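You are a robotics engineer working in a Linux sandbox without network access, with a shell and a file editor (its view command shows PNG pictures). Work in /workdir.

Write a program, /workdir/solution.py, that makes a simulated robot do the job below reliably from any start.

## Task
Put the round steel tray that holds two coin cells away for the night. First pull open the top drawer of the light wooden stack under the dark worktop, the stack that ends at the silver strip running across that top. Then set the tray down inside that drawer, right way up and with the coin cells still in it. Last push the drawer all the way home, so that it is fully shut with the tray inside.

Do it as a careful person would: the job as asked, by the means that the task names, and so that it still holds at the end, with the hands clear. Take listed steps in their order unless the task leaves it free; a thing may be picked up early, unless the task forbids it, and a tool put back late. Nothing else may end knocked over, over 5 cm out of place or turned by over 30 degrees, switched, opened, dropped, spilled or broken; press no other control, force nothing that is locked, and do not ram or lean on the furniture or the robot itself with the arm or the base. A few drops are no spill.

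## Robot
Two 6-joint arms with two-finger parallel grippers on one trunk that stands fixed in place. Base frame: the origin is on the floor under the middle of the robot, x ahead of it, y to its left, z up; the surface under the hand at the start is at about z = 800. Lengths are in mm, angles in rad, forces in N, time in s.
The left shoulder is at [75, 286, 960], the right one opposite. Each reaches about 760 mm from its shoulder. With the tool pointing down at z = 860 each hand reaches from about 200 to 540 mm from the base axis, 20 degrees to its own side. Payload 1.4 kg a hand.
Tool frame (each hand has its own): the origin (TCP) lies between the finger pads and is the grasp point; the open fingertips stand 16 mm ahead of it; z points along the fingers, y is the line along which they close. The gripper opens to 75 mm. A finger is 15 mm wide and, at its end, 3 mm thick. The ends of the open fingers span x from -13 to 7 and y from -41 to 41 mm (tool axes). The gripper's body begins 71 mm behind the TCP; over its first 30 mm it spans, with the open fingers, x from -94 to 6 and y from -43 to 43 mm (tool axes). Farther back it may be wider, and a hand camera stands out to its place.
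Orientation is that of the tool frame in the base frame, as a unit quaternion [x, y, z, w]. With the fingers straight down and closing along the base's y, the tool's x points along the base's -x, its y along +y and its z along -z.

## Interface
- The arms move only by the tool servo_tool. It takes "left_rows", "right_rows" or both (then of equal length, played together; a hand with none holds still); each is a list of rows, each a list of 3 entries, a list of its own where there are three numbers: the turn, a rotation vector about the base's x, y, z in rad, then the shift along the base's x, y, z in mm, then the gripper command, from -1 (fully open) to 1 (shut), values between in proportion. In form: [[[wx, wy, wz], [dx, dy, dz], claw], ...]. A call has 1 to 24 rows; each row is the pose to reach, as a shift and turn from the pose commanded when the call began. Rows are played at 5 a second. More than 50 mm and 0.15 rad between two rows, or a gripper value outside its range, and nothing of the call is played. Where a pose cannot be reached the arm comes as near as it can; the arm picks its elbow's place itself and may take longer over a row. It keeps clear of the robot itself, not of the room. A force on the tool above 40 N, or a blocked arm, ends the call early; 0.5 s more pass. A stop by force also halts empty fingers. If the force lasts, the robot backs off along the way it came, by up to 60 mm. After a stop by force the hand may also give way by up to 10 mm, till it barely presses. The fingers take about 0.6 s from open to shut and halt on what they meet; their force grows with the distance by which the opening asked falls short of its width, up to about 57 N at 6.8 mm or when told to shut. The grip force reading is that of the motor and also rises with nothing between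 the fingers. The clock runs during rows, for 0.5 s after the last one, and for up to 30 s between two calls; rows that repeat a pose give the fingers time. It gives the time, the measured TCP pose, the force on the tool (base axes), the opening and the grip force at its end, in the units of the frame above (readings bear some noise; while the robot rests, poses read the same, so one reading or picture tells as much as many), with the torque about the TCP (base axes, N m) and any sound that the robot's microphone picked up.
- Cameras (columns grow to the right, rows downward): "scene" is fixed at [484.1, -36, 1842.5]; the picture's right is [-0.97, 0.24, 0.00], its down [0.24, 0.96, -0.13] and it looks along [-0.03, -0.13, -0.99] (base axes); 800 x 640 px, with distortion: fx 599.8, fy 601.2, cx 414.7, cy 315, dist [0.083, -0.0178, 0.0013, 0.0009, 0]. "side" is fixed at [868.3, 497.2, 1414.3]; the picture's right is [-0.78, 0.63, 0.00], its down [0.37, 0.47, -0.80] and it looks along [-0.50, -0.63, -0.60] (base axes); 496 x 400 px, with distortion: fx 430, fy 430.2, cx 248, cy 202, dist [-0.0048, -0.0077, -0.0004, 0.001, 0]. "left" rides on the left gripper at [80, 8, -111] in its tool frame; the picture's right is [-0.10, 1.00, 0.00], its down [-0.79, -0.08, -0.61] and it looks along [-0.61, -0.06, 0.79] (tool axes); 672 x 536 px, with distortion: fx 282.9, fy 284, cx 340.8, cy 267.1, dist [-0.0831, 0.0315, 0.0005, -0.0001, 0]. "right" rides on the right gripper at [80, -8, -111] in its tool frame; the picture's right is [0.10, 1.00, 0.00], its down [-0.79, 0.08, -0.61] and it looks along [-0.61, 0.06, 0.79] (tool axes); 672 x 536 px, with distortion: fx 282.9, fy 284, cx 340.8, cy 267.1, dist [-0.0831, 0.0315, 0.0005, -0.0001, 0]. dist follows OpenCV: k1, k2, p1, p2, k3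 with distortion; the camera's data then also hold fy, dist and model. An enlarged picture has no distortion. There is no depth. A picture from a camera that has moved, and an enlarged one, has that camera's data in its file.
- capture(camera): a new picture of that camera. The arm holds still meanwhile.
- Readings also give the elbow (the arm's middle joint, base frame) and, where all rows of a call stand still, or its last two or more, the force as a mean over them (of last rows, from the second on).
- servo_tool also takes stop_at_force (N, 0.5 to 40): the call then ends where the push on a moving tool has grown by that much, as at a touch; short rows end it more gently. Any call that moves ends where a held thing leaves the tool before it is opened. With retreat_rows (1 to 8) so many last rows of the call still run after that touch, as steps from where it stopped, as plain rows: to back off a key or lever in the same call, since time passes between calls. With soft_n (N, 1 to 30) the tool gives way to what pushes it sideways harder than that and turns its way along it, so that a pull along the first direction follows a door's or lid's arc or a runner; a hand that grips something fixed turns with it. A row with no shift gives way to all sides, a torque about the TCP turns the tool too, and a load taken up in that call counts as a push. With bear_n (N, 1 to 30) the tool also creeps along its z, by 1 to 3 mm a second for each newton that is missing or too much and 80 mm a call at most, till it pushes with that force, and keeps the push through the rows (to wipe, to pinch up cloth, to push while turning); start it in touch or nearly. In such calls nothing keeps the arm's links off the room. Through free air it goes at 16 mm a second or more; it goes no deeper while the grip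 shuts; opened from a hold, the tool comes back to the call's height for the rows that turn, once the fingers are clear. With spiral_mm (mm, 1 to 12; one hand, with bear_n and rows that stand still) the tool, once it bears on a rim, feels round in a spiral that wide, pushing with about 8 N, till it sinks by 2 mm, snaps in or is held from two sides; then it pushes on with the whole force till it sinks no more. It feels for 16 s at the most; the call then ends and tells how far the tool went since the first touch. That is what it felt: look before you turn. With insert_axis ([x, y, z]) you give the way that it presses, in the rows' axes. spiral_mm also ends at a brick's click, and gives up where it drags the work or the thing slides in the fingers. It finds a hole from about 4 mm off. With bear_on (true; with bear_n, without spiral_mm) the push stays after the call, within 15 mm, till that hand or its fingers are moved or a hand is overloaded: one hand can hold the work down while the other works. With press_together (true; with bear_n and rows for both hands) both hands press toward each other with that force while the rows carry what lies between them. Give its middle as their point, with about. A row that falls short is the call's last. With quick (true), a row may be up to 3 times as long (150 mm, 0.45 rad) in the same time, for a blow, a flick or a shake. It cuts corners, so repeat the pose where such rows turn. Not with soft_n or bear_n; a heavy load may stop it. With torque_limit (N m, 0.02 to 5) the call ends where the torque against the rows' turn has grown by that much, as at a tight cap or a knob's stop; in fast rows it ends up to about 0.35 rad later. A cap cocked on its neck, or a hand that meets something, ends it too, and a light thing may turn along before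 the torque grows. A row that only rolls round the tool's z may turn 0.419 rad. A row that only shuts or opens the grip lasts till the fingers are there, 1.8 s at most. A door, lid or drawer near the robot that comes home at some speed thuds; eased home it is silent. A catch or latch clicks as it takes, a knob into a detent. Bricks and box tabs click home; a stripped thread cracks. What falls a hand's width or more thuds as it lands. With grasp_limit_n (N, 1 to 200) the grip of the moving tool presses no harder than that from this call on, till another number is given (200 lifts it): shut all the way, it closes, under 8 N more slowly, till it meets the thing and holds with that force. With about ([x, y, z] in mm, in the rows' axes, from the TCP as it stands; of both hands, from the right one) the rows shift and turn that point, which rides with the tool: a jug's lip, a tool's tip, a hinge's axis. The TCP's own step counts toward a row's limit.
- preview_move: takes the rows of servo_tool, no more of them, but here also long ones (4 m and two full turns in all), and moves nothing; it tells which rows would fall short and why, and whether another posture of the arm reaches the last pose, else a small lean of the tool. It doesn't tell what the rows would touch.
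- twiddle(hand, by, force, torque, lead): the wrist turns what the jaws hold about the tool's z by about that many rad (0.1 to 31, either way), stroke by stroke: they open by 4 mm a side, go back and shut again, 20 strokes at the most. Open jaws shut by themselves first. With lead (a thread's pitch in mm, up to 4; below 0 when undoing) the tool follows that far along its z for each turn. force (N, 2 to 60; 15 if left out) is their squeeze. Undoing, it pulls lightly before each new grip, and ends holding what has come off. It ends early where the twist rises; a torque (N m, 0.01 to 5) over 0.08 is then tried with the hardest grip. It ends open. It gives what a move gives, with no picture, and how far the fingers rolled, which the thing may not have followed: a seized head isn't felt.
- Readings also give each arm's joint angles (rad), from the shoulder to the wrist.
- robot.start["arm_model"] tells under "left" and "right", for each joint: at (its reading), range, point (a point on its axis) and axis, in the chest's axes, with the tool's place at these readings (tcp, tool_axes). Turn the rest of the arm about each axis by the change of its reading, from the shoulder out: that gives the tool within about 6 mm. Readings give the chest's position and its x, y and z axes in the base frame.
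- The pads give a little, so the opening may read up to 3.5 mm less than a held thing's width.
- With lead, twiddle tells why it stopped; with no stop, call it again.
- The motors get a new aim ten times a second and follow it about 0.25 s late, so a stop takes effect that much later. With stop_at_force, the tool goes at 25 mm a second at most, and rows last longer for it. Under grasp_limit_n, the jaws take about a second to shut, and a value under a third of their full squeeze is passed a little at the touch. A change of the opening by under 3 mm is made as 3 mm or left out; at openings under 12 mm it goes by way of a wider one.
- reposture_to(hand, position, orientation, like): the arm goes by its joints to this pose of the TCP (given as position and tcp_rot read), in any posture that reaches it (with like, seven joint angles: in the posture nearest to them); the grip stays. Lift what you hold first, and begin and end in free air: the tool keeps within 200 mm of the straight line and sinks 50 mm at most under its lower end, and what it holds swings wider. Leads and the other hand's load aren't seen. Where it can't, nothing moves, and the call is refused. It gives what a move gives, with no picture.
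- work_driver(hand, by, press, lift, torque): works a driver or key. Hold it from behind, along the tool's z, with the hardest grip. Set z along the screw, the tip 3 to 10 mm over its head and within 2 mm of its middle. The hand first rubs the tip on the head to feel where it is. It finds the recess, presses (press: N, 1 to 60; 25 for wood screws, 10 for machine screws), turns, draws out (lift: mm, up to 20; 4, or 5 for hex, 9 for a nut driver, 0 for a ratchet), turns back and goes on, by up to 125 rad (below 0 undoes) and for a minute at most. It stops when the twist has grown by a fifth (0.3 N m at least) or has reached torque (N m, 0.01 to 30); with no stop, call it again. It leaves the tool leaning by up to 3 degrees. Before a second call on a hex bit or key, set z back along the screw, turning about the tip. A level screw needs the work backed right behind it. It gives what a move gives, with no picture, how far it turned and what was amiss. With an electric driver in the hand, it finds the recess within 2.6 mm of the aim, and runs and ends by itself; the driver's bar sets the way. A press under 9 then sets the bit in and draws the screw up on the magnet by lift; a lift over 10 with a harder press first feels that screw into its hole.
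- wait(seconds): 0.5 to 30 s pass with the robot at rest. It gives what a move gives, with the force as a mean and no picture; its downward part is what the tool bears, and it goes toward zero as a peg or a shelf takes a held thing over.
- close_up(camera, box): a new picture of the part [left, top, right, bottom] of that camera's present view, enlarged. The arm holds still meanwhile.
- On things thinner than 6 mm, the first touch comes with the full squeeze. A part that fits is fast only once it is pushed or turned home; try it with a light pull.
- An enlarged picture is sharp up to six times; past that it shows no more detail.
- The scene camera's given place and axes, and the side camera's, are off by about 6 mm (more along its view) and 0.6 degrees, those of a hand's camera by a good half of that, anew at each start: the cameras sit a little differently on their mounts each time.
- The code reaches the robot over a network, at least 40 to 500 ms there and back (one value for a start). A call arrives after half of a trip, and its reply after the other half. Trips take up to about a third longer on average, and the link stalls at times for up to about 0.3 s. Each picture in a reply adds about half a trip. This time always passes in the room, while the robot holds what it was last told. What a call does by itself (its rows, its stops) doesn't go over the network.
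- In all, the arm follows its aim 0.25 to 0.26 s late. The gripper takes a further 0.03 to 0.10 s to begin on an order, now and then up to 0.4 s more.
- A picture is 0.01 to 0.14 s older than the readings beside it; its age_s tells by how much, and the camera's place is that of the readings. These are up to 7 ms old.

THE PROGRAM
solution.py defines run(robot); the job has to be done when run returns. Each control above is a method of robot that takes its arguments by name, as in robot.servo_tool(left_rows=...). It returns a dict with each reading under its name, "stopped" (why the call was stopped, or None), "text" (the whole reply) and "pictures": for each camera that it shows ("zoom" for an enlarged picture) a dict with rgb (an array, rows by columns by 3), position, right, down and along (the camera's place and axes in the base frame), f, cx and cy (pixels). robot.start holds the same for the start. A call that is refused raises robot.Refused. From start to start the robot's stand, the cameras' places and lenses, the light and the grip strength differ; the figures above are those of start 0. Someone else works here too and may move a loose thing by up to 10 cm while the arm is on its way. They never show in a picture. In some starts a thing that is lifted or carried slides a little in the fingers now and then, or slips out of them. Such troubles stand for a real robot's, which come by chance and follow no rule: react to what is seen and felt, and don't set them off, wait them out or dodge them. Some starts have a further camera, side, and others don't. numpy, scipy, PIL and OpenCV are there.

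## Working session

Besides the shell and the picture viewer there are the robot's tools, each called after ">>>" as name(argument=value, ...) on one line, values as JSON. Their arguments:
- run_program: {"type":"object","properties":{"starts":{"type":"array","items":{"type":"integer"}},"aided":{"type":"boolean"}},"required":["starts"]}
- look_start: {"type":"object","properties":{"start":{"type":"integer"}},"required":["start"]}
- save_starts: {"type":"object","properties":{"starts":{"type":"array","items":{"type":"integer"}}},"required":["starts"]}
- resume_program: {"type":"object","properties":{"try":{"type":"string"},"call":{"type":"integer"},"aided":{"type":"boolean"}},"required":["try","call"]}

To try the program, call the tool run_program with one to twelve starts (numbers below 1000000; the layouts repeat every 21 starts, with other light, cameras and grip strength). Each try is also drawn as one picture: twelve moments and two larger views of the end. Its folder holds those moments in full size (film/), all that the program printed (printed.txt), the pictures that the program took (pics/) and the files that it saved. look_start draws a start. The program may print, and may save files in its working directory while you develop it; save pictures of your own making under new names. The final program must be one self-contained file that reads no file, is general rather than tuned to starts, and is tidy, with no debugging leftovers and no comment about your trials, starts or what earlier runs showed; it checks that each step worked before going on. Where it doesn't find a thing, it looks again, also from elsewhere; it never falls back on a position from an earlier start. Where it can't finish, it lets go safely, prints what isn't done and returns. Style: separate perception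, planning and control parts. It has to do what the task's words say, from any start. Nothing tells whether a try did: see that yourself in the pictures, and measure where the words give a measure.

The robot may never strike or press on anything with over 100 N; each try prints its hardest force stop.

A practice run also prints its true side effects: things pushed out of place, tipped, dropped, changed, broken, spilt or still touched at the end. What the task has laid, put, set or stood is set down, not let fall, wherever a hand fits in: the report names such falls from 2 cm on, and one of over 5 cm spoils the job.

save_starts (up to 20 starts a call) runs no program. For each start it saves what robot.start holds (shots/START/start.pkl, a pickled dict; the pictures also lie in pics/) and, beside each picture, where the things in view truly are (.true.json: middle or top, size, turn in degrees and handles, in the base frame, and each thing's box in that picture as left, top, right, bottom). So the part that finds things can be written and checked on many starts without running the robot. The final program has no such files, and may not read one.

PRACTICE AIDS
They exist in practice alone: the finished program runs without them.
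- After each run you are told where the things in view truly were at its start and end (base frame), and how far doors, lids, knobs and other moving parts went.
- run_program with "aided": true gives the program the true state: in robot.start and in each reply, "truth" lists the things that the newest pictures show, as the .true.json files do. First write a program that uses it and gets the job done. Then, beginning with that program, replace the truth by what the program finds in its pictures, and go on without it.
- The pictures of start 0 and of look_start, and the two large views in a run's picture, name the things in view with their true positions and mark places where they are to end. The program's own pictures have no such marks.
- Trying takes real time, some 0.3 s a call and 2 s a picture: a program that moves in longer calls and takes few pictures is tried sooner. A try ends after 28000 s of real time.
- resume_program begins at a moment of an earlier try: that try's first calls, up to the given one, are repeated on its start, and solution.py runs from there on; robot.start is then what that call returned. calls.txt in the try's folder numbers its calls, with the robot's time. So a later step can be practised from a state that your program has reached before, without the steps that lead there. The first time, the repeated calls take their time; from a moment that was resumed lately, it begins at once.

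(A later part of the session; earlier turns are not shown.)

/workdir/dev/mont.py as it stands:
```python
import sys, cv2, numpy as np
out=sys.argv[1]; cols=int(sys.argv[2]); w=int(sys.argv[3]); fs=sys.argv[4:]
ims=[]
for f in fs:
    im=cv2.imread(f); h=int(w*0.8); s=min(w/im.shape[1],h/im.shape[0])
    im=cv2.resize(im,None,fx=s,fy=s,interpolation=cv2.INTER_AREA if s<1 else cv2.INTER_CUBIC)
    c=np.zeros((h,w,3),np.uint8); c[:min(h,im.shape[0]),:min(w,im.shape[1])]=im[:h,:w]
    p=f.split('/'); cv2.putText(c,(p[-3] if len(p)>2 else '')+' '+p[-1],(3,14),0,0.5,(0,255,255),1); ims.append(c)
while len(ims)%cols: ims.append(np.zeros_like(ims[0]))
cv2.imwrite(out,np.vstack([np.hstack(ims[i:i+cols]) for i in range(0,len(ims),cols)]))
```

>>> run_program(starts=[4], aided=true)

```text
start 4: the program crashed; ended at 43 s after 35 calls; force stops 0; side effects: drawer b1 is still touched; picture: runs/013_start4/film.png
truly, at the start (base frame, mm): left top drawer middle [720.0, 156.0, 635.0], slid to 0.0 (shut 0.0, open 360.0); steel parts dish middle [672.0, 177.0, 815.0], turned -45.0 degrees; 480 GB drive middle [498.0, 654.0, 805.0], turned -41.0 degrees; 8 GB memory module middle [417.0, 728.0, 803.0], turned -51.0 degrees; far left top drawer middle [390.0, 486.0, 635.0], slid to 0.0 (shut 0.0, open 360.0); antistatic pad middle [523.0, 679.0, 801.0], turned -45.0 degrees; used 120 GB drive middle [587.0, 580.0, 805.0], turned 41.0 degrees; laptop battery pack middle [557.0, 741.0, 811.0], turned -43.0 degrees
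truly, at the end (base frame, mm): left top drawer middle [576.0, 13.0, 635.0], slid to 203.4 (shut 0.0, open 360.0); steel parts dish middle [672.0, 177.0, 815.0], turned -45.0 degrees; left top drawer top [619.0, 55.0, 590.0], turned -45.0 degrees; used 240 GB drive middle [449.0, 55.0, 593.0], turned -42.0 degrees; 480 GB drive middle [498.0, 654.0, 805.0], turned -41.0 degrees; 8 GB memory module middle [417.0, 728.0, 803.0], turned -51.0 degrees; used 256 GB drive middle [520.0, 126.0, 593.0], turned -49.0 degrees; far left top drawer middle [390.0, 486.0, 635.0], slid to 0.0 (shut 0.0, open 360.0); antistatic pad middle [523.0, 679.0, 801.0], turned -45.0 degrees; used 120 GB drive middle [587.0, 580.0, 805.0], turned 41.0 degrees; coin cell middle [682.0, 166.0, 816.0], turned -45.0 degrees; coin cell middle [661.0, 188.0, 816.0], turned -45.0 degrees; laptop battery pack middle [557.0, 741.0, 811.0], turned -43.0 degrees
truly, parts that move: left top drawer slides from 0 (shut) to 360 (open) mm: 0 at the start, 0 to 203.4 on the way, 203.4 at the end; far left top drawer slides from 0 (shut) to 360 (open) mm: 0 at the start, 0 to 0 on the way, 0 at the end; left second drawer slides from 0 (shut) to 360 (open) mm: 0 at the start, 0 to 0 on the way, 0 at the end
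relax cmd 8.0 752.0 tip out 6.6 right 104.9 z 753.5 pitch -7.6 F out 2.6 right -3.2 up 1.4 T 0.40 [14.4] [  9  -9  12 -13  50 -51] 51.0 26.4 None
    open cmd 8.0 741.0 tip out 7.5 right 100.9 z 744.2 pitch -7.6 F out 3.0 right -2.3 up 2.5 T 0.08 [14.4] [ 3 -8  9 -7 12 -9] 75.1 0.1 None
    back cmd 35.0 741.0 tip out 36.8 right 98.3 z 731.1 pitch -9.1 F out -4.5 right 2.5 up -4.2 T -0.11 [14.4] [ 2 14 -3  9  7 -4] 75.1 0.1 None
    half cmd 35.0 741.0 tip out 33.0 right 99.4 z 745.6 pitch -3.0 F out 0.6 right -0.5 up 1.3 T -0.11 [14.4] [  5 -14   7   7   9  -3] 38.9 0.1 None
    in cmd 3.0 741.0 tip out 3.8 right 101.4 z 749.2 pitch -2.2 F out 5.2 right -2.8 up 4.7 T 0.04 [14.4] [ -4 -20  19 -15  -3  -5] 38.9 0.3 None
    close cmd 3.0 752.0 tip out 4.2 right 101.1 z 753.7 pitch -2.7 F out 3.3 right -1.6 up 2.1 T 0.32 [14.4] [ -4  -8   8  -6  -4 -33] 18.8 52.7 None
    pull 10 cmd 17.8 739.1 tip out 10.4 right 104.7 z 753.6 pitch -5.2 F out -6.9 right 2.3 up -0.9 T 0.83 [18.4] [  9  17 -26 -81  15 -38] 18.8 53.0 None
    pull 25 cmd 32.8 739.4 tip out 22.9 right 104.8 z 753.8 pitch -5.6 F out -9.8 right 4.5 up -1.8 T 0.40 [30.8] [ 13  15 -31 -64  24 -42] 19.1 52.2 None
    pull 40 cmd 47.8 739.8 tip out 39.5 right 104.9 z 752.8 pitch -5.7 F out -7.0 right 1.1 up -0.2 T 0.63 [47.3] [ 12  11 -21 -68  23 -44] 19.1 52.6 None
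    pull 55 cmd 62.8 740.1 tip out 54.0 right 104.9 z 752.6 pitch -5.8 F out -7.9 right -0.1 up 0.1 T 0.59 [61.6] [ 12  13 -25 -65  25 -45] 19.1 52.8 None
    pull 80 cmd 87.7 740.8 tip out 81.2 right 105.0 z 752.4 pitch -6.2 F out -8.1 right 2.7 up -2.5 T 0.64 [88.6] [ 10   7 -12 -64  24 -49] 19.1 52.7 None
    pull 120 cmd 127.4 742.0 tip out 120.1 right 105.2 z 751.2 pitch -6.5 F out -6.1 right 0.8 up 1.3 T 0.59 [127.0] [ 12   9 -18 -57  26 -50] 19.1 52.8 None
    pull 160 cmd 167.2 743.0 tip out 159.6 right 105.2 z 750.4 pitch -7.5 F out -6.3 right 0.8 up -0.7 T 0.59 [165.8] [ 13  12 -20 -57  28 -49] 19.4 53.2 None
Traceback (most recent call last):
  File "solution.py", line 145, in run
    go(o,752,out*4,step=8); b.snap(h); rep('pull %d'%o)
                                       ~~~^^^^^^^^^^^^^
  File "solution.py", line 115, in rep
    dr=[x['now'] for x in truth(b,'left top drawer')]
        ~^^^^^^^
KeyError: 'now'
```

```bash
cd /workdir; d=$(ls -d runs/* | tail -1); cat $d/printed.txt | head -14;  python3 dev/mont.py /tmp/m.png 3 672 $(ls $d/pics/*zoom*.png) $(ls $d/pics/*.png | tail -8)
```

```text
    a cmd 147.8 818.3 tip out 149.0 right 96.6 z 820.6 pitch -20.5 F out 4.4 right -4.9 up 4.7 T -0.13 [0.0] [  5 -17   9  18   1  -6] 75.1 0.0 None
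    pre cmd 60.0 735.0 tip out 61.4 right 102.6 z 738.3 pitch -8.4 F out 4.2 right -2.5 up 3.6 T -0.05 [0.0] [ -6 -15   6  18  -9  -6] 75.1 0.1 None
    pre cmd 20.0 735.0 tip out 19.8 right 103.7 z 742.4 pitch -7.4 F out 6.0 right -3.2 up 4.9 T 0.08 [0.0] [ -6 -12   1  -1  -9  -7] 75.1 0.1 None
    in cmd -12.0 735.0 tip out -11.3 right 102.3 z 742.8 pitch -7.5 F out 4.9 right -2.0 up 4.0 T 0.05 [0.0] [ -6 -18  14  -7  -9  -7] 75.1 0.1 None
    close cmd -12.0 752.0 tip out -11.4 right 102.5 z 753.8 pitch -7.4 F out -1.5 right 0.4 up -3.1 T 0.12 [0.0] [ -4   2   0 -10  -3  -2] 52.5 7.3 None
    close cmd -12.0 752.0 tip out -11.5 right 102.1 z 753.5 pitch -7.5 F out -3.3 right 2.1 up -1.7 T -0.01 [-0.0] [ -4   2   0 -10  -3  -2] 52.2 21.2 None
    pull cmd 4.5 737.4 tip out -8.9 right 105.5 z 753.2 pitch -7.7 F out -15.4 right 4.7 up -4.9 T 0.01 [-0.0] [ 18   0 -37 -11  36  -4] 52.2 25.3 None
    pull cmd 24.6 737.8 tip out 4.4 right 106.3 z 753.2 pitch -7.7 F out -21.4 right 3.9 up -6.1 T -0.02 [11.4] [ 35  -2 -48  -1  85 -45] 51.3 20.7 None
    pull cmd 28.6 737.9 tip out 8.0 right 106.2 z 753.2 pitch -7.7 F out -20.6 right 4.7 up -7.6 T -0.04 [14.3] [ 36  -2 -50   0  85 -47] 51.0 26.4 None
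    relax cmd 8.0 752.0 tip out 6.6 right 104.9 z 753.5 pitch -7.6 F out 2.6 right -3.2 up 1.4 T 0.40 [14.4] [  9  -9  12 -13  50 -51] 51.0 26.4 None
    open cmd 8.0 741.0 tip out 7.5 right 100.9 z 744.2 pitch -7.6 F out 3.0 right -2.3 up 2.5 T 0.08 [14.4] [ 3 -8  9 -7 12 -9] 75.1 0.1 None
    back cmd 35.0 741.0 tip out 36.8 right 98.3 z 731.1 pitch -9.1 F out -4.5 right 2.5 up -4.2 T -0.11 [14.4] [ 2 14 -3  9  7 -4] 75.1 0.1 None
    half cmd 35.0 741.0 tip out 33.0 right 99.4 z 745.6 pitch -3.0 F out 0.6 right -0.5 up 1.3 T -0.11 [14.4] [  5 -14   7   7   9  -3] 38.9 0.1 None
    in cmd 3.0 741.0 tip out 3.8 right 101.4 z 749.2 pitch -2.2 F out 5.2 right -2.8 up 4.7 T 0.04 [14.4] [ -4 -20  19 -15  -3  -5] 38.9 0.3 None
```

View /tmp/m.png

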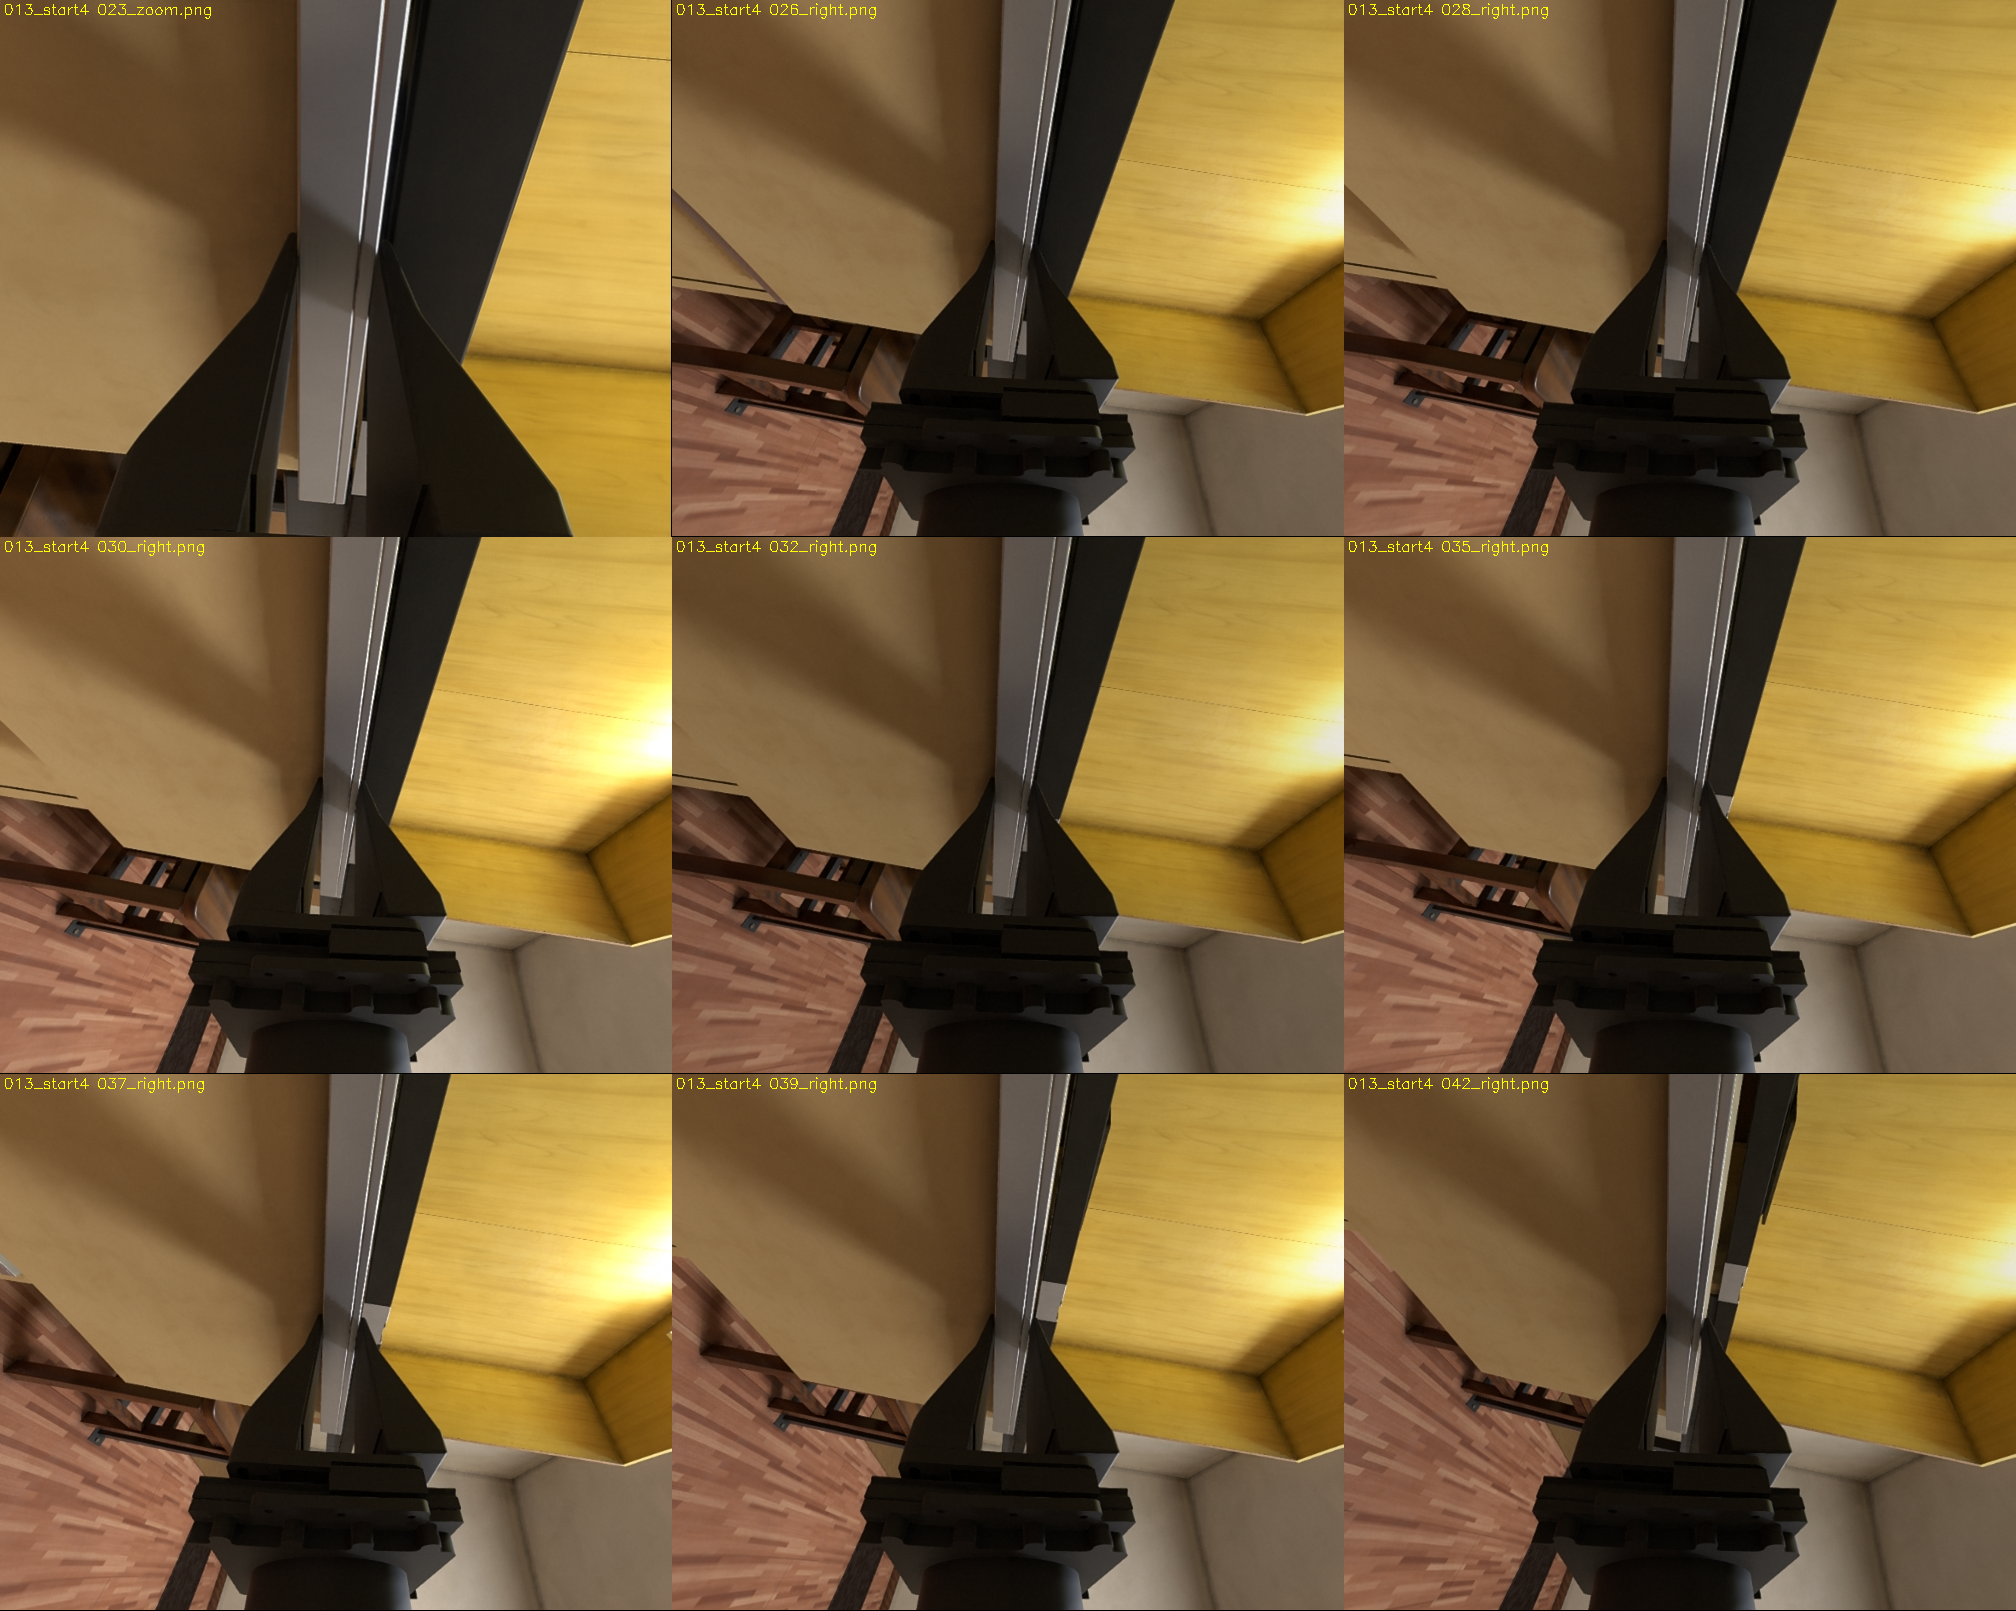

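```bash
cd /workdir; ls; ls dev; cat dev/lib0.py; echo ------; cat dev/p9.py
```

```text
dev
pics
runs
shots
solution.py
start0
hookopt.py
ik0.py
kin0.py
lib0.py
meas.py
mont.py
p1.py
p2.py
p3.py
p4.py
p5.py
p6.py
p7.py
p8.py
p9.py
reg.py
import numpy as np, cv2, pickle, time
from scipy.spatial.transform import Rotation as Rot
np.set_printoptions(precision=2, suppress=True, linewidth=200)
UP=np.array([0,0,1.])
def unit(v): v=np.asarray(v,float); return v/np.linalg.norm(v)
def toolR(head, tilt, roll=0.):
    """head: horizontal unit vector; tilt deg from straight down toward head; roll about tool z"""
    h=unit([head[0],head[1],0]); t=np.radians(tilt)
    z=h*np.sin(t)-UP*np.cos(t); x=-h*np.cos(t)-UP*np.sin(t); y=np.cross(z,x)
    return np.column_stack([x,y,z])@Rot.from_rotvec([0,0,np.radians(roll)]).as_matrix()
class B:
    def __init__(s,robot):
        s.r=robot; s.last=robot.start; s.grip={h:(-1. if robot.start[h+'_finger_gap']>70 else 1-robot.start[h+'_finger_gap']/37.5) for h in ('left','right')}; s.n=0
    def pos(s,h): return np.array(s.last[h+'_position'],float)
    def rot(s,h): return Rot.from_quat(s.last[h+'_tcp_rot']).as_matrix()
    def show(s,h,tag=''):
        l=s.last
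        print(tag,h,'t',l['time_s'],'p',l[h+'_position'],'z',s.rot(h)[:,2],'y',s.rot(h)[:,1],'F',l[h+'_contact_force'],'gap',l[h+'_finger_gap'],l[h+'_grasp_force'],'q',l[h+'_joint angles'],'stop',l['stopped'])
    def call(s,h,rows,**k):
        s.last=s.r.servo_tool(**{h+'_rows':rows},**k); return s.last
    def move(s,h,p=None,R=None,grip=None,step=35,astep=0.13,tag='',**k):
        if grip is not None: s.grip[h]=grip
        for it in range(4):
            d=np.zeros(3) if p is None else np.asarray(p,float)-s.pos(h)
            w=np.zeros(3) if R is None else Rot.from_matrix(R@s.rot(h).T).as_rotvec()
            n=max(1,int(np.ceil(max(np.linalg.norm(d)/step,np.linalg.norm(w)/astep))))
            m=min(n,24)
            rows=[[(w*i/n).tolist(),(d*i/n).tolist(),float(s.grip[h])] for i in range(1,m+1)]
            s.call(h,rows,**k)
            if m==n or s.last['stopped']: break
        s.show(h,tag)
        return s.last
    def shift(s,h,d,**k): return s.move(h,s.pos(h)+np.asarray(d,float),**k)
    def snap(s,cam,box=None):
        r=s.r.capture(camera=cam) if box is None else s.r.close_up(camera=cam,box=box)
        return r
def proj(pic,P):
    d=np.asarray(P,float)-pic['position']; c=np.array([d@pic['right'],d@pic['down'],d@pic['along']])
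    K=np.array([[pic['f'],0,pic['cx']],[0,pic.get('fy',pic['f']),pic['cy']],[0,0,1]])
    return cv2.projectPoints(c[None],np.zeros(3),np.zeros(3),K,np.array(pic.get('dist',np.zeros(5)),float))[0].ravel()
def zoom(b,cam,P,half):
    pic=b.snap(cam)['pictures'][cam]; u,v=proj(pic,P); H,W=pic['rgb'].shape[:2]
    u=np.clip(u,half,W-half-1); v=np.clip(v,half,H-half-1)
    r=b.snap(cam,[int(u-half),int(v-half),int(u+half),int(v+half)])

RANGE=np.array([[-2.58309, 3.01942], [-1.53589, 2.05949], [0.0, 0.0], [0.03491, 3.05433], [-1.53589, 1.53589], [0.03491, 3.10669], [-2.05949, 2.05949]])
L1=264.;L2=np.hypot(245,60);BEND=np.arctan2(60,245)
def ik(h,p,R):
    sg=1 if h=='left' else -1
    W=np.asarray(p,float)+R@[-44,0,-166.3]-[60,300*sg,960]
    hd=np.arctan2(W[1],W[0]); e=np.array([np.cos(hd),np.sin(hd),0]); n=np.array([-e[1],e[0],0])
    z=R[:,2]; ang=np.arctan2(z@e,z[2])  # from straight up toward e
    if ang<-1: ang+=2*np.pi
    d=e*np.sin(ang)+UP*np.cos(ang)
    r=W@e-20-74*np.sin(ang); hz=W[2]-74*np.cos(ang); D=np.hypot(r,hz)
    c=(D*D-L1*L1-L2*L2)/(2*L1*L2)
    if abs(c)>1: return None
    b=np.arccos(c); q2=np.arctan2(r,hz)-np.arctan2(L2*np.sin(b),L1+L2*np.cos(b)); q3=b+BEND
    q4=ang-q2-q3
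    q5=np.arccos(np.clip(-sg*(z@n),-1,1))
    x0=e*np.cos(ang)-UP*np.sin(ang)
    q6=-sg*np.arctan2(np.cross(x0,R[:,0])@z,x0@R[:,0])
    return np.array([-sg*hd,q2,0,q3,q4,q5,q6])
def margin(q):
    if q is None: return -9
    i=[0,1,3,4,5,6]; return min(np.minimum(q-RANGE[:,0],RANGE[:,1]-q)[i].min(), q[3]-BEND-0.2)
ST={'A':(np.array([561,-135,759.]),unit([-1,1,0]),np.array([707,-212,815.])),'B':(np.array([595,31,759.]),unit([-1,-1,0]),np.array([672,177,815.])),'C':(np.array([526,-100,759.]),unit([-1,1,0]),np.array([672,-177,815.]))}

def truth(b,name):
    t=b.last['truth']; t=t['things'] if isinstance(t,dict) else t
    return [x for x in t if x['name']==name]
class C(B):
    """tracks the commanded pose"""
    def __init__(s,robot):
        B.__init__(s,robot); s.cmd={h:(s.pos(h),s.rot(h)) for h in ('left','right')}
    def call(s,h,rows,**k):
        r=B.call(s,h,rows,**k); p,R=s.cmd[h]
        s.cmd[h]=(p+np.array(rows[-1][1]),Rot.from_rotvec(rows[-1][0]).as_matrix()@R); return r
    def cgo(s,h,p,R,step=35,astep=.13,**k):
        p0,R0=s.cmd[h]; d=p-p0; w=Rot.from_matrix(R@R0.T).as_rotvec()
        n=max(1,int(np.ceil(max(np.linalg.norm(d)/step,np.linalg.norm(w)/astep))))
        return s.call(h,[[(w*i/n).tolist(),(d*i/n).tolist(),float(s.grip[h])] for i in range(1,n+1)],**k)
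    def jerr(s,h):
        q=ik(h,*s.cmd[h]); 
        return None if q is None else np.round(1000*(np.array(s.last[h+'_joint angles'])-q))[[0,1,3,4,5,6]].astype(int)
def chain(h,q):
    sg=1 if h=='left' else -1
    P=np.array([[60,300*sg,919],[80,300*sg,960],[80,300*sg,1224],[20,300*sg,1469],[20,300*sg,1543],[20,300*sg,1543.]])
    A=np.array([[0,0,-sg],[0,1,0],[0,1,0],[0,1,0],[-sg,0,0],[0,1,0.]])
    q=np.asarray(q)[[0,1,3,4,5,6]]; R=np.eye(3);t=np.zeros(3);pts=[];axs=[]
    for i in range(6):
        pts.append(R@P[i]+t); axs.append(R@A[i])
        Ri=Rot.from_rotvec(A[i]*q[i]).as_matrix(); t=R@(P[i]-Ri@P[i])+t;R=R@Ri
    return R@[64,sg*133.7,1543]+t, R@np.array([[1,0,0],[0,0,sg],[0,-sg,0.]]).T, np.array(pts), np.array(axs)
KP=np.array([80,80,80,10,10,10.])
def loaded(h,p,R,at,F):
    """pose to command so that the tool rests at p,R while it pushes with F at point at"""
    q=ik(h,p,R); _,_,P,A=chain(h,q)
    tau=np.einsum('ij,ij->i',A,np.cross(at-P,F))/1000
    q=q.copy(); q[[0,1,3,4,5,6]]+=tau/KP
    return q
LOG=[]
_call=C.call
def _logged(s,h,rows,**k):
    r=_call(s,h,rows,**k); LOG.append((h,s.cmd[h],{a:b for a,b in r.items() if a!='pictures'})); pickle.dump(LOG,open('log.pkl','wb')); return r
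C.call=_logged
------
def run(robot):
    b=C(robot)
    H=np.array([595,31,759.]); out=unit([-1,-1,0]); inn=-out; right=np.cross(inn,UP)
    h='right'
    a=np.radians(-10); head=inn*np.cos(a)-right*np.sin(a)
    R=toolR(head,90+17,90); sg=-np.sign(R[2,1]); tip=np.array([0,sg*37.5,16])
    def rep(tag):
        t=b.pos(h)+b.rot(h)@tip-H; F=np.array(b.last[h+'_contact_force']); c=b.cmd[h][0]+b.cmd[h][1]@tip-H
        dr=[x['now'] for x in truth(b,'left top drawer')]
        print('   ',tag,'cmd %.1f %.1f'%(c@out,c[2]+759),'tip out %.1f right %.1f z %.1f'%(t@out,t@right,t[2]+759),'pitch %.1f'%np.degrees(np.arcsin(b.rot(h)[2,2])),'F out %.1f right %.1f up %.1f'%(F@out,F@right,F[2]),'T %.2f'%(np.array(b.last[h+'_wrist_torque'])@right),dr,b.jerr(h),b.last[h+'_finger_gap'],b.last[h+'_grasp_force'],b.last['stopped'])
    def go(o,z,F=np.zeros(3),top=-8,**k):
        for pitch in np.arange(top,-60,-.5):
            R=toolR(head,90+pitch,90); at=H+right*100+out*o+UP*(z-759); p=at-R@tip
            if ik(h,p,R) is None: continue
            q=loaded(h,p,R,at,F)
            if margin(q)>0.04: break
        b.cgo(h,*chain(h,q)[:2],**k)
    b.cgo(h,H+right*100+out*150+UP*100,toolR(head,70,90)); rep('a')
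    go(60,735); rep('pre')
    go(20,735); rep('pre')
    go(-12,735,step=4); rep('in')
    b.grip[h]=1.; tip[1]=sg*25
    go(-12,752,step=5,grasp_limit_n=25); rep('close')
    go(-12,752,step=5); rep('close')
    go(-4,752,out*4,step=2); rep('pull')
    go(16,752,out*4,step=2); rep('pull')
    go(20,752,out*4,step=2); rep('pull')
    go(8,752,step=4); rep('relax')
    b.grip[h]=-1.; tip[1]=sg*37.5
    go(8,741,step=4); go(8,741); rep('open')
    go(35,741,step=8); rep('back')
    b.grip[h]=0.; tip[1]=sg*19
    go(35,741,step=4,top=-3); rep('half')
    go(3,741,step=4,top=-3); rep('in')
    b.grip[h]=1.; tip[1]=sg*9
    go(3,752,step=2,top=-3,grasp_limit_n=200); go(3,752,top=-3); rep('close')
    zoom(b,h,b.pos(h),120)
    for o in list(range(10,60,15))+list(range(80,350,40)):
        go(o,752,out*4,step=8); b.snap(h); rep('pull %d'%o)
        if b.last['stopped']: break
    b.snap('side'); b.snap('scene')
    h2='left'
    b.cgo(h2,H+out*160-right*200+UP*220,toolR(right,10)); b.snap(h2)
    b.cgo(h2,H+out*160-right*130+UP*100,toolR(right,0)); b.snap(h2)
    b.cgo(h2,H+out*180-right*130+UP*100,toolR(right,0,-90)); b.snap(h2)
    b.snap('side'); b.snap('scene')
```

```bash
cd /workdir; ls runs; ls shots/4 shots/4/pics; cat shots/4/pics/*scene.true.json | head -150
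```

```text
003_start4
004_start1
005_start9
006_start9
007_start4
008_start4
009_start4
010_start4
011_start4
012_start4
013_start4
shots/4:
pics
start.pkl

shots/4/pics:
000_left.json
000_left.png
000_left.true.json
000_right.json
000_right.png
000_right.true.json
000_scene.json
000_scene.png
000_scene.true.json
000_side.json
000_side.png
000_side.true.json
{"time_s": 0.0, "things": [{"name": "left top drawer", "centre": [720.0, 156.0, 635.0], "handles": [[595.0, 31.0, 759.0]], "moves": "slides", "axis": [-0.71, -0.71, 0.0], "now": 0.0, "shut_open": [0.0, 360.0]}, {"name": "steel parts dish", "centre": [672.0, 177.0, 815.0], "size": [110.0, 107.0, 30.0], "yaw": -45.0, "tilt": 0, "foot_top_z": [800.0, 830.0], "box": [139, 357, 225, 435]}, {"name": "480 GB drive", "centre": [498.0, 654.0, 805.0], "size": [100.0, 70.0, 7.0], "yaw": -41.0, "tilt": 0, "foot_top_z": [802.0, 809.0]}, {"name": "8 GB memory module", "centre": [417.0, 728.0, 803.0], "size": [68.0, 30.0, 2.0], "yaw": -51.0, "tilt": 0, "foot_top_z": [802.0, 804.0]}, {"name": "far left top drawer", "centre": [390.0, 486.0, 635.0], "handles": [[265.0, 360.0, 759.0]], "moves": "slides", "axis": [-0.71, -0.71, 0.0], "now": 0.0, "shut_open": [0.0, 360.0]}, {"name": "antistatic pad", "centre": [523.0, 679.0, 801.0], "size": [340.0, 200.0, 2.0], "yaw": -45.0, "tilt": 0, "foot_top_z": [800.0, 802.0]}, {"name": "used 120 GB drive", "centre": [587.0, 580.0, 805.0], "size": [100.0, 70.0, 7.0], "yaw": 41.0, "tilt": 0, "foot_top_z": [802.0, 809.0]}, {"name": "laptop battery pack", "centre": [557.0, 741.0, 811.0], "size": [226.0, 35.0, 18.0], "yaw": -43.0, "tilt": 0, "foot_top_z": [802.0, 820.0]}]}
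```

View /workdir/start0/pics/000_scene.png

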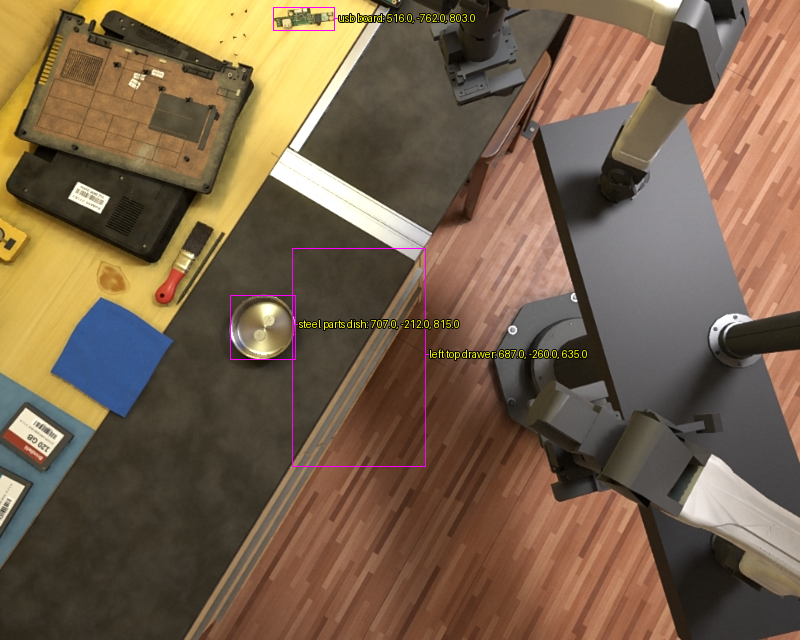

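View /workdir/start0/pics/000_side.png

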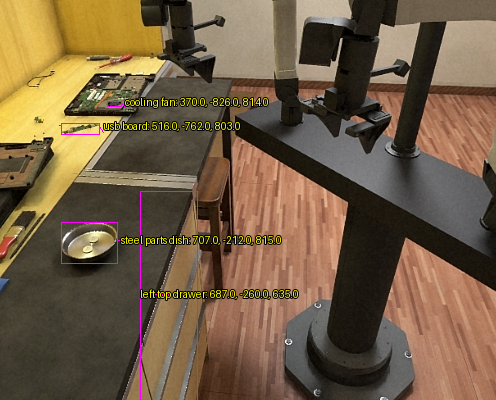

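```bash
cd /workdir/dev; sed -i "s/dr=\[x\['now'\] for x in truth(b,'left top drawer')\]/dr=[x.get('now') for x in truth(b,'left top drawer')]/" p9.py; cat lib0.py p9.py > ../solution.py; cat ../runs/013_start4/printed.txt | tail -30; cat ../runs/013_start4/calls.txt | tail -5
```

```text
    close cmd -12.0 752.0 tip out -11.4 right 102.5 z 753.8 pitch -7.4 F out -1.5 right 0.4 up -3.1 T 0.12 [0.0] [ -4   2   0 -10  -3  -2] 52.5 7.3 None
    close cmd -12.0 752.0 tip out -11.5 right 102.1 z 753.5 pitch -7.5 F out -3.3 right 2.1 up -1.7 T -0.01 [-0.0] [ -4   2   0 -10  -3  -2] 52.2 21.2 None
    pull cmd 4.5 737.4 tip out -8.9 right 105.5 z 753.2 pitch -7.7 F out -15.4 right 4.7 up -4.9 T 0.01 [-0.0] [ 18   0 -37 -11  36  -4] 52.2 25.3 None
    pull cmd 24.6 737.8 tip out 4.4 right 106.3 z 753.2 pitch -7.7 F out -21.4 right 3.9 up -6.1 T -0.02 [11.4] [ 35  -2 -48  -1  85 -45] 51.3 20.7 None
    pull cmd 28.6 737.9 tip out 8.0 right 106.2 z 753.2 pitch -7.7 F out -20.6 right 4.7 up -7.6 T -0.04 [14.3] [ 36  -2 -50   0  85 -47] 51.0 26.4 None
    relax cmd 8.0 752.0 tip out 6.6 right 104.9 z 753.5 pitch -7.6 F out 2.6 right -3.2 up 1.4 T 0.40 [14.4] [  9  -9  12 -13  50 -51] 51.0 26.4 None
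    open cmd 8.0 741.0 tip out 7.5 right 100.9 z 744.2 pitch -7.6 F out 3.0 right -2.3 up 2.5 T 0.08 [14.4] [ 3 -8  9 -7 12 -9] 75.1 0.1 None
    back cmd 35.0 741.0 tip out 36.8 right 98.3 z 731.1 pitch -9.1 F out -4.5 right 2.5 up -4.2 T -0.11 [14.4] [ 2 14 -3  9  7 -4] 75.1 0.1 None
    half cmd 35.0 741.0 tip out 33.0 right 99.4 z 745.6 pitch -3.0 F out 0.6 right -0.5 up 1.3 T -0.11 [14.4] [  5 -14   7   7   9  -3] 38.9 0.1 None
    in cmd 3.0 741.0 tip out 3.8 right 101.4 z 749.2 pitch -2.2 F out 5.2 right -2.8 up 4.7 T 0.04 [14.4] [ -4 -20  19 -15  -3  -5] 38.9 0.3 None
    close cmd 3.0 752.0 tip out 4.2 right 101.1 z 753.7 pitch -2.7 F out 3.3 right -1.6 up 2.1 T 0.32 [14.4] [ -4  -8   8  -6  -4 -33] 18.8 52.7 None
    pull 10 cmd 17.8 739.1 tip out 10.4 right 104.7 z 753.6 pitch -5.2 F out -6.9 right 2.3 up -0.9 T 0.83 [18.4] [  9  17 -26 -81  15 -38] 18.8 53.0 None
    pull 25 cmd 32.8 739.4 tip out 22.9 right 104.8 z 753.8 pitch -5.6 F out -9.8 right 4.5 up -1.8 T 0.40 [30.8] [ 13  15 -31 -64  24 -42] 19.1 52.2 None
    pull 40 cmd 47.8 739.8 tip out 39.5 right 104.9 z 752.8 pitch -5.7 F out -7.0 right 1.1 up -0.2 T 0.63 [47.3] [ 12  11 -21 -68  23 -44] 19.1 52.6 None
    pull 55 cmd 62.8 740.1 tip out 54.0 right 104.9 z 752.6 pitch -5.8 F out -7.9 right -0.1 up 0.1 T 0.59 [61.6] [ 12  13 -25 -65  25 -45] 19.1 52.8 None
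    pull 80 cmd 87.7 740.8 tip out 81.2 right 105.0 z 752.4 pitch -6.2 F out -8.1 right 2.7 up -2.5 T 0.64 [88.6] [ 10   7 -12 -64  24 -49] 19.1 52.7 None
    pull 120 cmd 127.4 742.0 tip out 120.1 right 105.2 z 751.2 pitch -6.5 F out -6.1 right 0.8 up 1.3 T 0.59 [127.0] [ 12   9 -18 -57  26 -50] 19.1 52.8 None
    pull 160 cmd 167.2 743.0 tip out 159.6 right 105.2 z 750.4 pitch -7.5 F out -6.3 right 0.8 up -0.7 T 0.59 [165.8] [ 13  12 -20 -57  28 -49] 19.4 53.2 None
Traceback (most recent call last):
  File "solution.py", line 145, in run
    go(o,752,out*4,step=8); b.snap(h); rep('pull %d'%o)
                                       ~~~^^^^^^^^^^^^^
  File "solution.py", line 115, in rep
    dr=[x['now'] for x in truth(b,'left top drawer')]
        ~^^^^^^^
KeyError: 'now'
31 39.0 s capture
32 40.7 s servo_tool
33 40.9 s capture
34 42.6 s servo_tool
35 42.8 s capture
```

>>> run_program(starts=[4], aided=true)

```text
start 4: the program ran to its end; ended at 58 s after 51 calls; force stops 0; side effects: drawer b1 is still touched; picture: runs/014_start4/film.png
truly, at the start (base frame, mm): left top drawer middle [720.0, 156.0, 635.0], slid to 0.0 (shut 0.0, open 360.0); steel parts dish middle [672.0, 177.0, 815.0], turned -45.0 degrees; 480 GB drive middle [498.0, 654.0, 805.0], turned -41.0 degrees; 8 GB memory module middle [417.0, 728.0, 803.0], turned -51.0 degrees; far left top drawer middle [390.0, 486.0, 635.0], slid to 0.0 (shut 0.0, open 360.0); antistatic pad middle [523.0, 679.0, 801.0], turned -45.0 degrees; used 120 GB drive middle [587.0, 580.0, 805.0], turned 41.0 degrees; laptop battery pack middle [557.0, 741.0, 811.0], turned -43.0 degrees
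truly, at the end (base frame, mm): left top drawer middle [492.0, -71.0, 635.0], slid to 322.2 (shut 0.0, open 360.0); steel parts dish middle [672.0, 177.0, 815.0], turned -45.0 degrees; left top drawer top [535.0, -29.0, 590.0], turned -45.0 degrees; used 240 GB drive middle [365.0, -29.0, 593.0], turned -42.0 degrees; used 256 GB drive middle [436.0, 42.0, 593.0], turned -49.0 degrees; 2 GB memory module middle [499.0, 106.0, 591.0], turned -45.0 degrees; plug charger middle [577.0, 14.0, 602.0], turned -25.0 degrees; 4 GB memory module middle [531.0, 138.0, 591.0], turned -45.0 degrees; coin cell middle [661.0, 188.0, 816.0], turned -45.0 degrees; computer mouse middle [669.0, -64.0, 609.0], turned -40.0 degrees; coin cell middle [682.0, 166.0, 816.0], turned -45.0 degrees; usb stick middle [605.0, 70.0, 594.0], turned -45.0 degrees; 4 GB memory module middle [563.0, 169.0, 591.0], turned -45.0 degrees; usb stick middle [634.0, 99.0, 594.0], turned -45.0 degrees; usb stick middle [690.0, 42.0, 594.0], turned -45.0 degrees
truly, parts that move: left top drawer slides from 0 (shut) to 360 (open) mm: 0 at the start, 0 to 322.2 on the way, 322.2 at the end; far left top drawer slides from 0 (shut) to 360 (open) mm: 0 at the start, 0 to 0 on the way, 0 at the end; left second drawer slides from 0 (shut) to 360 (open) mm: 0 at the start, 0 to 0 on the way, 0 at the end
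6.9 None
    open cmd 8.0 741.0 tip out 8.4 right 100.0 z 742.8 pitch -7.8 F out 3.9 right -2.9 up 3.0 T 0.08 [14.6] [ 3 -8 12 -9  9 -9] 75.1 0.1 None
    back cmd 35.0 741.0 tip out 36.6 right 98.4 z 730.6 pitch -9.0 F out -4.9 right 2.4 up -4.7 T -0.11 [14.6] [ 2 17 -7  9  5 -6] 75.1 0.1 None
    half cmd 35.0 741.0 tip out 33.3 right 99.9 z 745.1 pitch -2.9 F out -1.5 right 0.4 up -1.4 T 0.05 [14.6] [  3 -13   6   4   9  -2] 38.9 0.1 None
    in cmd 3.0 741.0 tip out 3.8 right 101.5 z 749.0 pitch -2.3 F out 6.1 right -3.7 up 5.2 T 0.08 [14.6] [ -4 -18  19 -15  -3  -3] 38.9 0.1 None
    close cmd 3.0 752.0 tip out 3.8 right 101.4 z 753.5 pitch -3.1 F out 2.8 right -1.2 up 1.9 T 0.35 [14.6] [ -2 -13  10   4  -2 -41] 18.8 52.7 None
    pull 10 cmd 17.8 739.1 tip out 10.7 right 104.8 z 753.3 pitch -5.5 F out -7.4 right 2.8 up -0.7 T 0.60 [19.1] [  9  12 -21 -76  20 -42] 19.1 53.0 None
    pull 25 cmd 32.8 739.4 tip out 23.2 right 105.1 z 753.4 pitch -5.7 F out -7.4 right 1.6 up -0.1 T 0.60 [31.7] [ 13  14 -29 -64  25 -44] 19.1 52.2 None
    pull 40 cmd 47.8 739.8 tip out 39.8 right 105.2 z 752.7 pitch -5.8 F out -8.3 right 1.4 up 0.1 T 0.65 [48.2] [ 12  10 -19 -68  25 -44] 19.1 52.8 None
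    pull 55 cmd 62.8 740.1 tip out 54.7 right 105.3 z 752.6 pitch -5.9 F out -7.3 right 1.3 up 1.1 T 0.60 [62.7] [ 12  10 -21 -65  27 -45] 19.1 52.9 None
    pull 80 cmd 87.7 740.8 tip out 80.8 right 105.4 z 752.4 pitch -6.1 F out -8.8 right 3.0 up -3.5 T 0.80 [88.6] [ 12   7 -14 -64  26 -49] 19.1 53.3 None
    pull 120 cmd 127.4 742.0 tip out 120.1 right 105.1 z 750.9 pitch -6.6 F out -5.7 right 0.3 up 0.7 T 0.43 [127.6] [ 12   9 -18 -55  29 -50] 19.1 52.7 None
    pull 160 cmd 167.2 743.0 tip out 159.4 right 105.4 z 750.3 pitch -7.8 F out -5.4 right -0.4 up -0.1 T 0.63 [166.4] [ 13  12 -20 -55  28 -50] 19.4 53.1 None
    pull 200 cmd 207.0 743.7 tip out 198.1 right 105.6 z 749.4 pitch -10.3 F out -5.2 right 0.7 up -0.1 T 0.55 [203.7, None] [ 15  17 -24 -60  31 -45] 19.7 53.4 None
    pull 240 cmd 246.6 744.8 tip out 239.6 right 106.0 z 748.7 pitch -12.5 F out -5.4 right -0.6 up -0.9 T 0.65 [243.9, None] [ 13  15 -17 -58  27 -46] 20.3 53.1 None
    pull 280 cmd 285.9 746.1 tip out 278.9 right 105.8 z 747.8 pitch -14.2 F out -5.6 right -0.6 up -8.0 T 0.65 [281.9, None] [ 16  18 -20 -57  21 -45] 20.3 52.9 None
    pull 320 cmd 324.9 747.7 tip out 320.0 right 104.7 z 746.6 pitch -14.9 F out -5.6 right -1.1 up -6.8 T 0.49 [321.6, None] [ 15  12 -11 -46  22 -50] 20.6 52.5 None
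```

```bash
cd /workdir; ls runs/014_start4 runs/014_start4/pics runs/014_start4/film
```

```text
runs/014_start4:
calls.txt
film
film.png
log.pkl
pics
printed.txt
solution.py

runs/014_start4/film:
00_0s.png
01_6s.png
02_13s.png
03_20s.png
04_25s.png
05_31s.png
06_43s.png
07_48s.png
08_49s.png
09_54s.png
10_58s.png
11_58s.png

runs/014_start4/pics:
000_left.json
000_left.png
000_right.json
000_right.png
000_scene.json
000_scene.png
000_side.json
000_side.png
022_right.json
022_right.png
023_zoom.json
023_zoom.png
026_right.json
026_right.png
028_right.json
028_right.png
030_right.json
030_right.png
032_right.json
032_right.png
035_right.json
035_right.png
037_right.json
037_right.png
039_right.json
039_right.png
042_right.json
042_right.png
044_right.json
044_right.png
046_right.json
046_right.png
049_right.json
049_right.png
050_side.json
050_side.png
051_scene.json
051_scene.png
053_left.json
053_left.png
056_left.json
056_left.png
058_left.json
058_left.png
059_side.json
059_side.png
060_scene.json
060_scene.png
```

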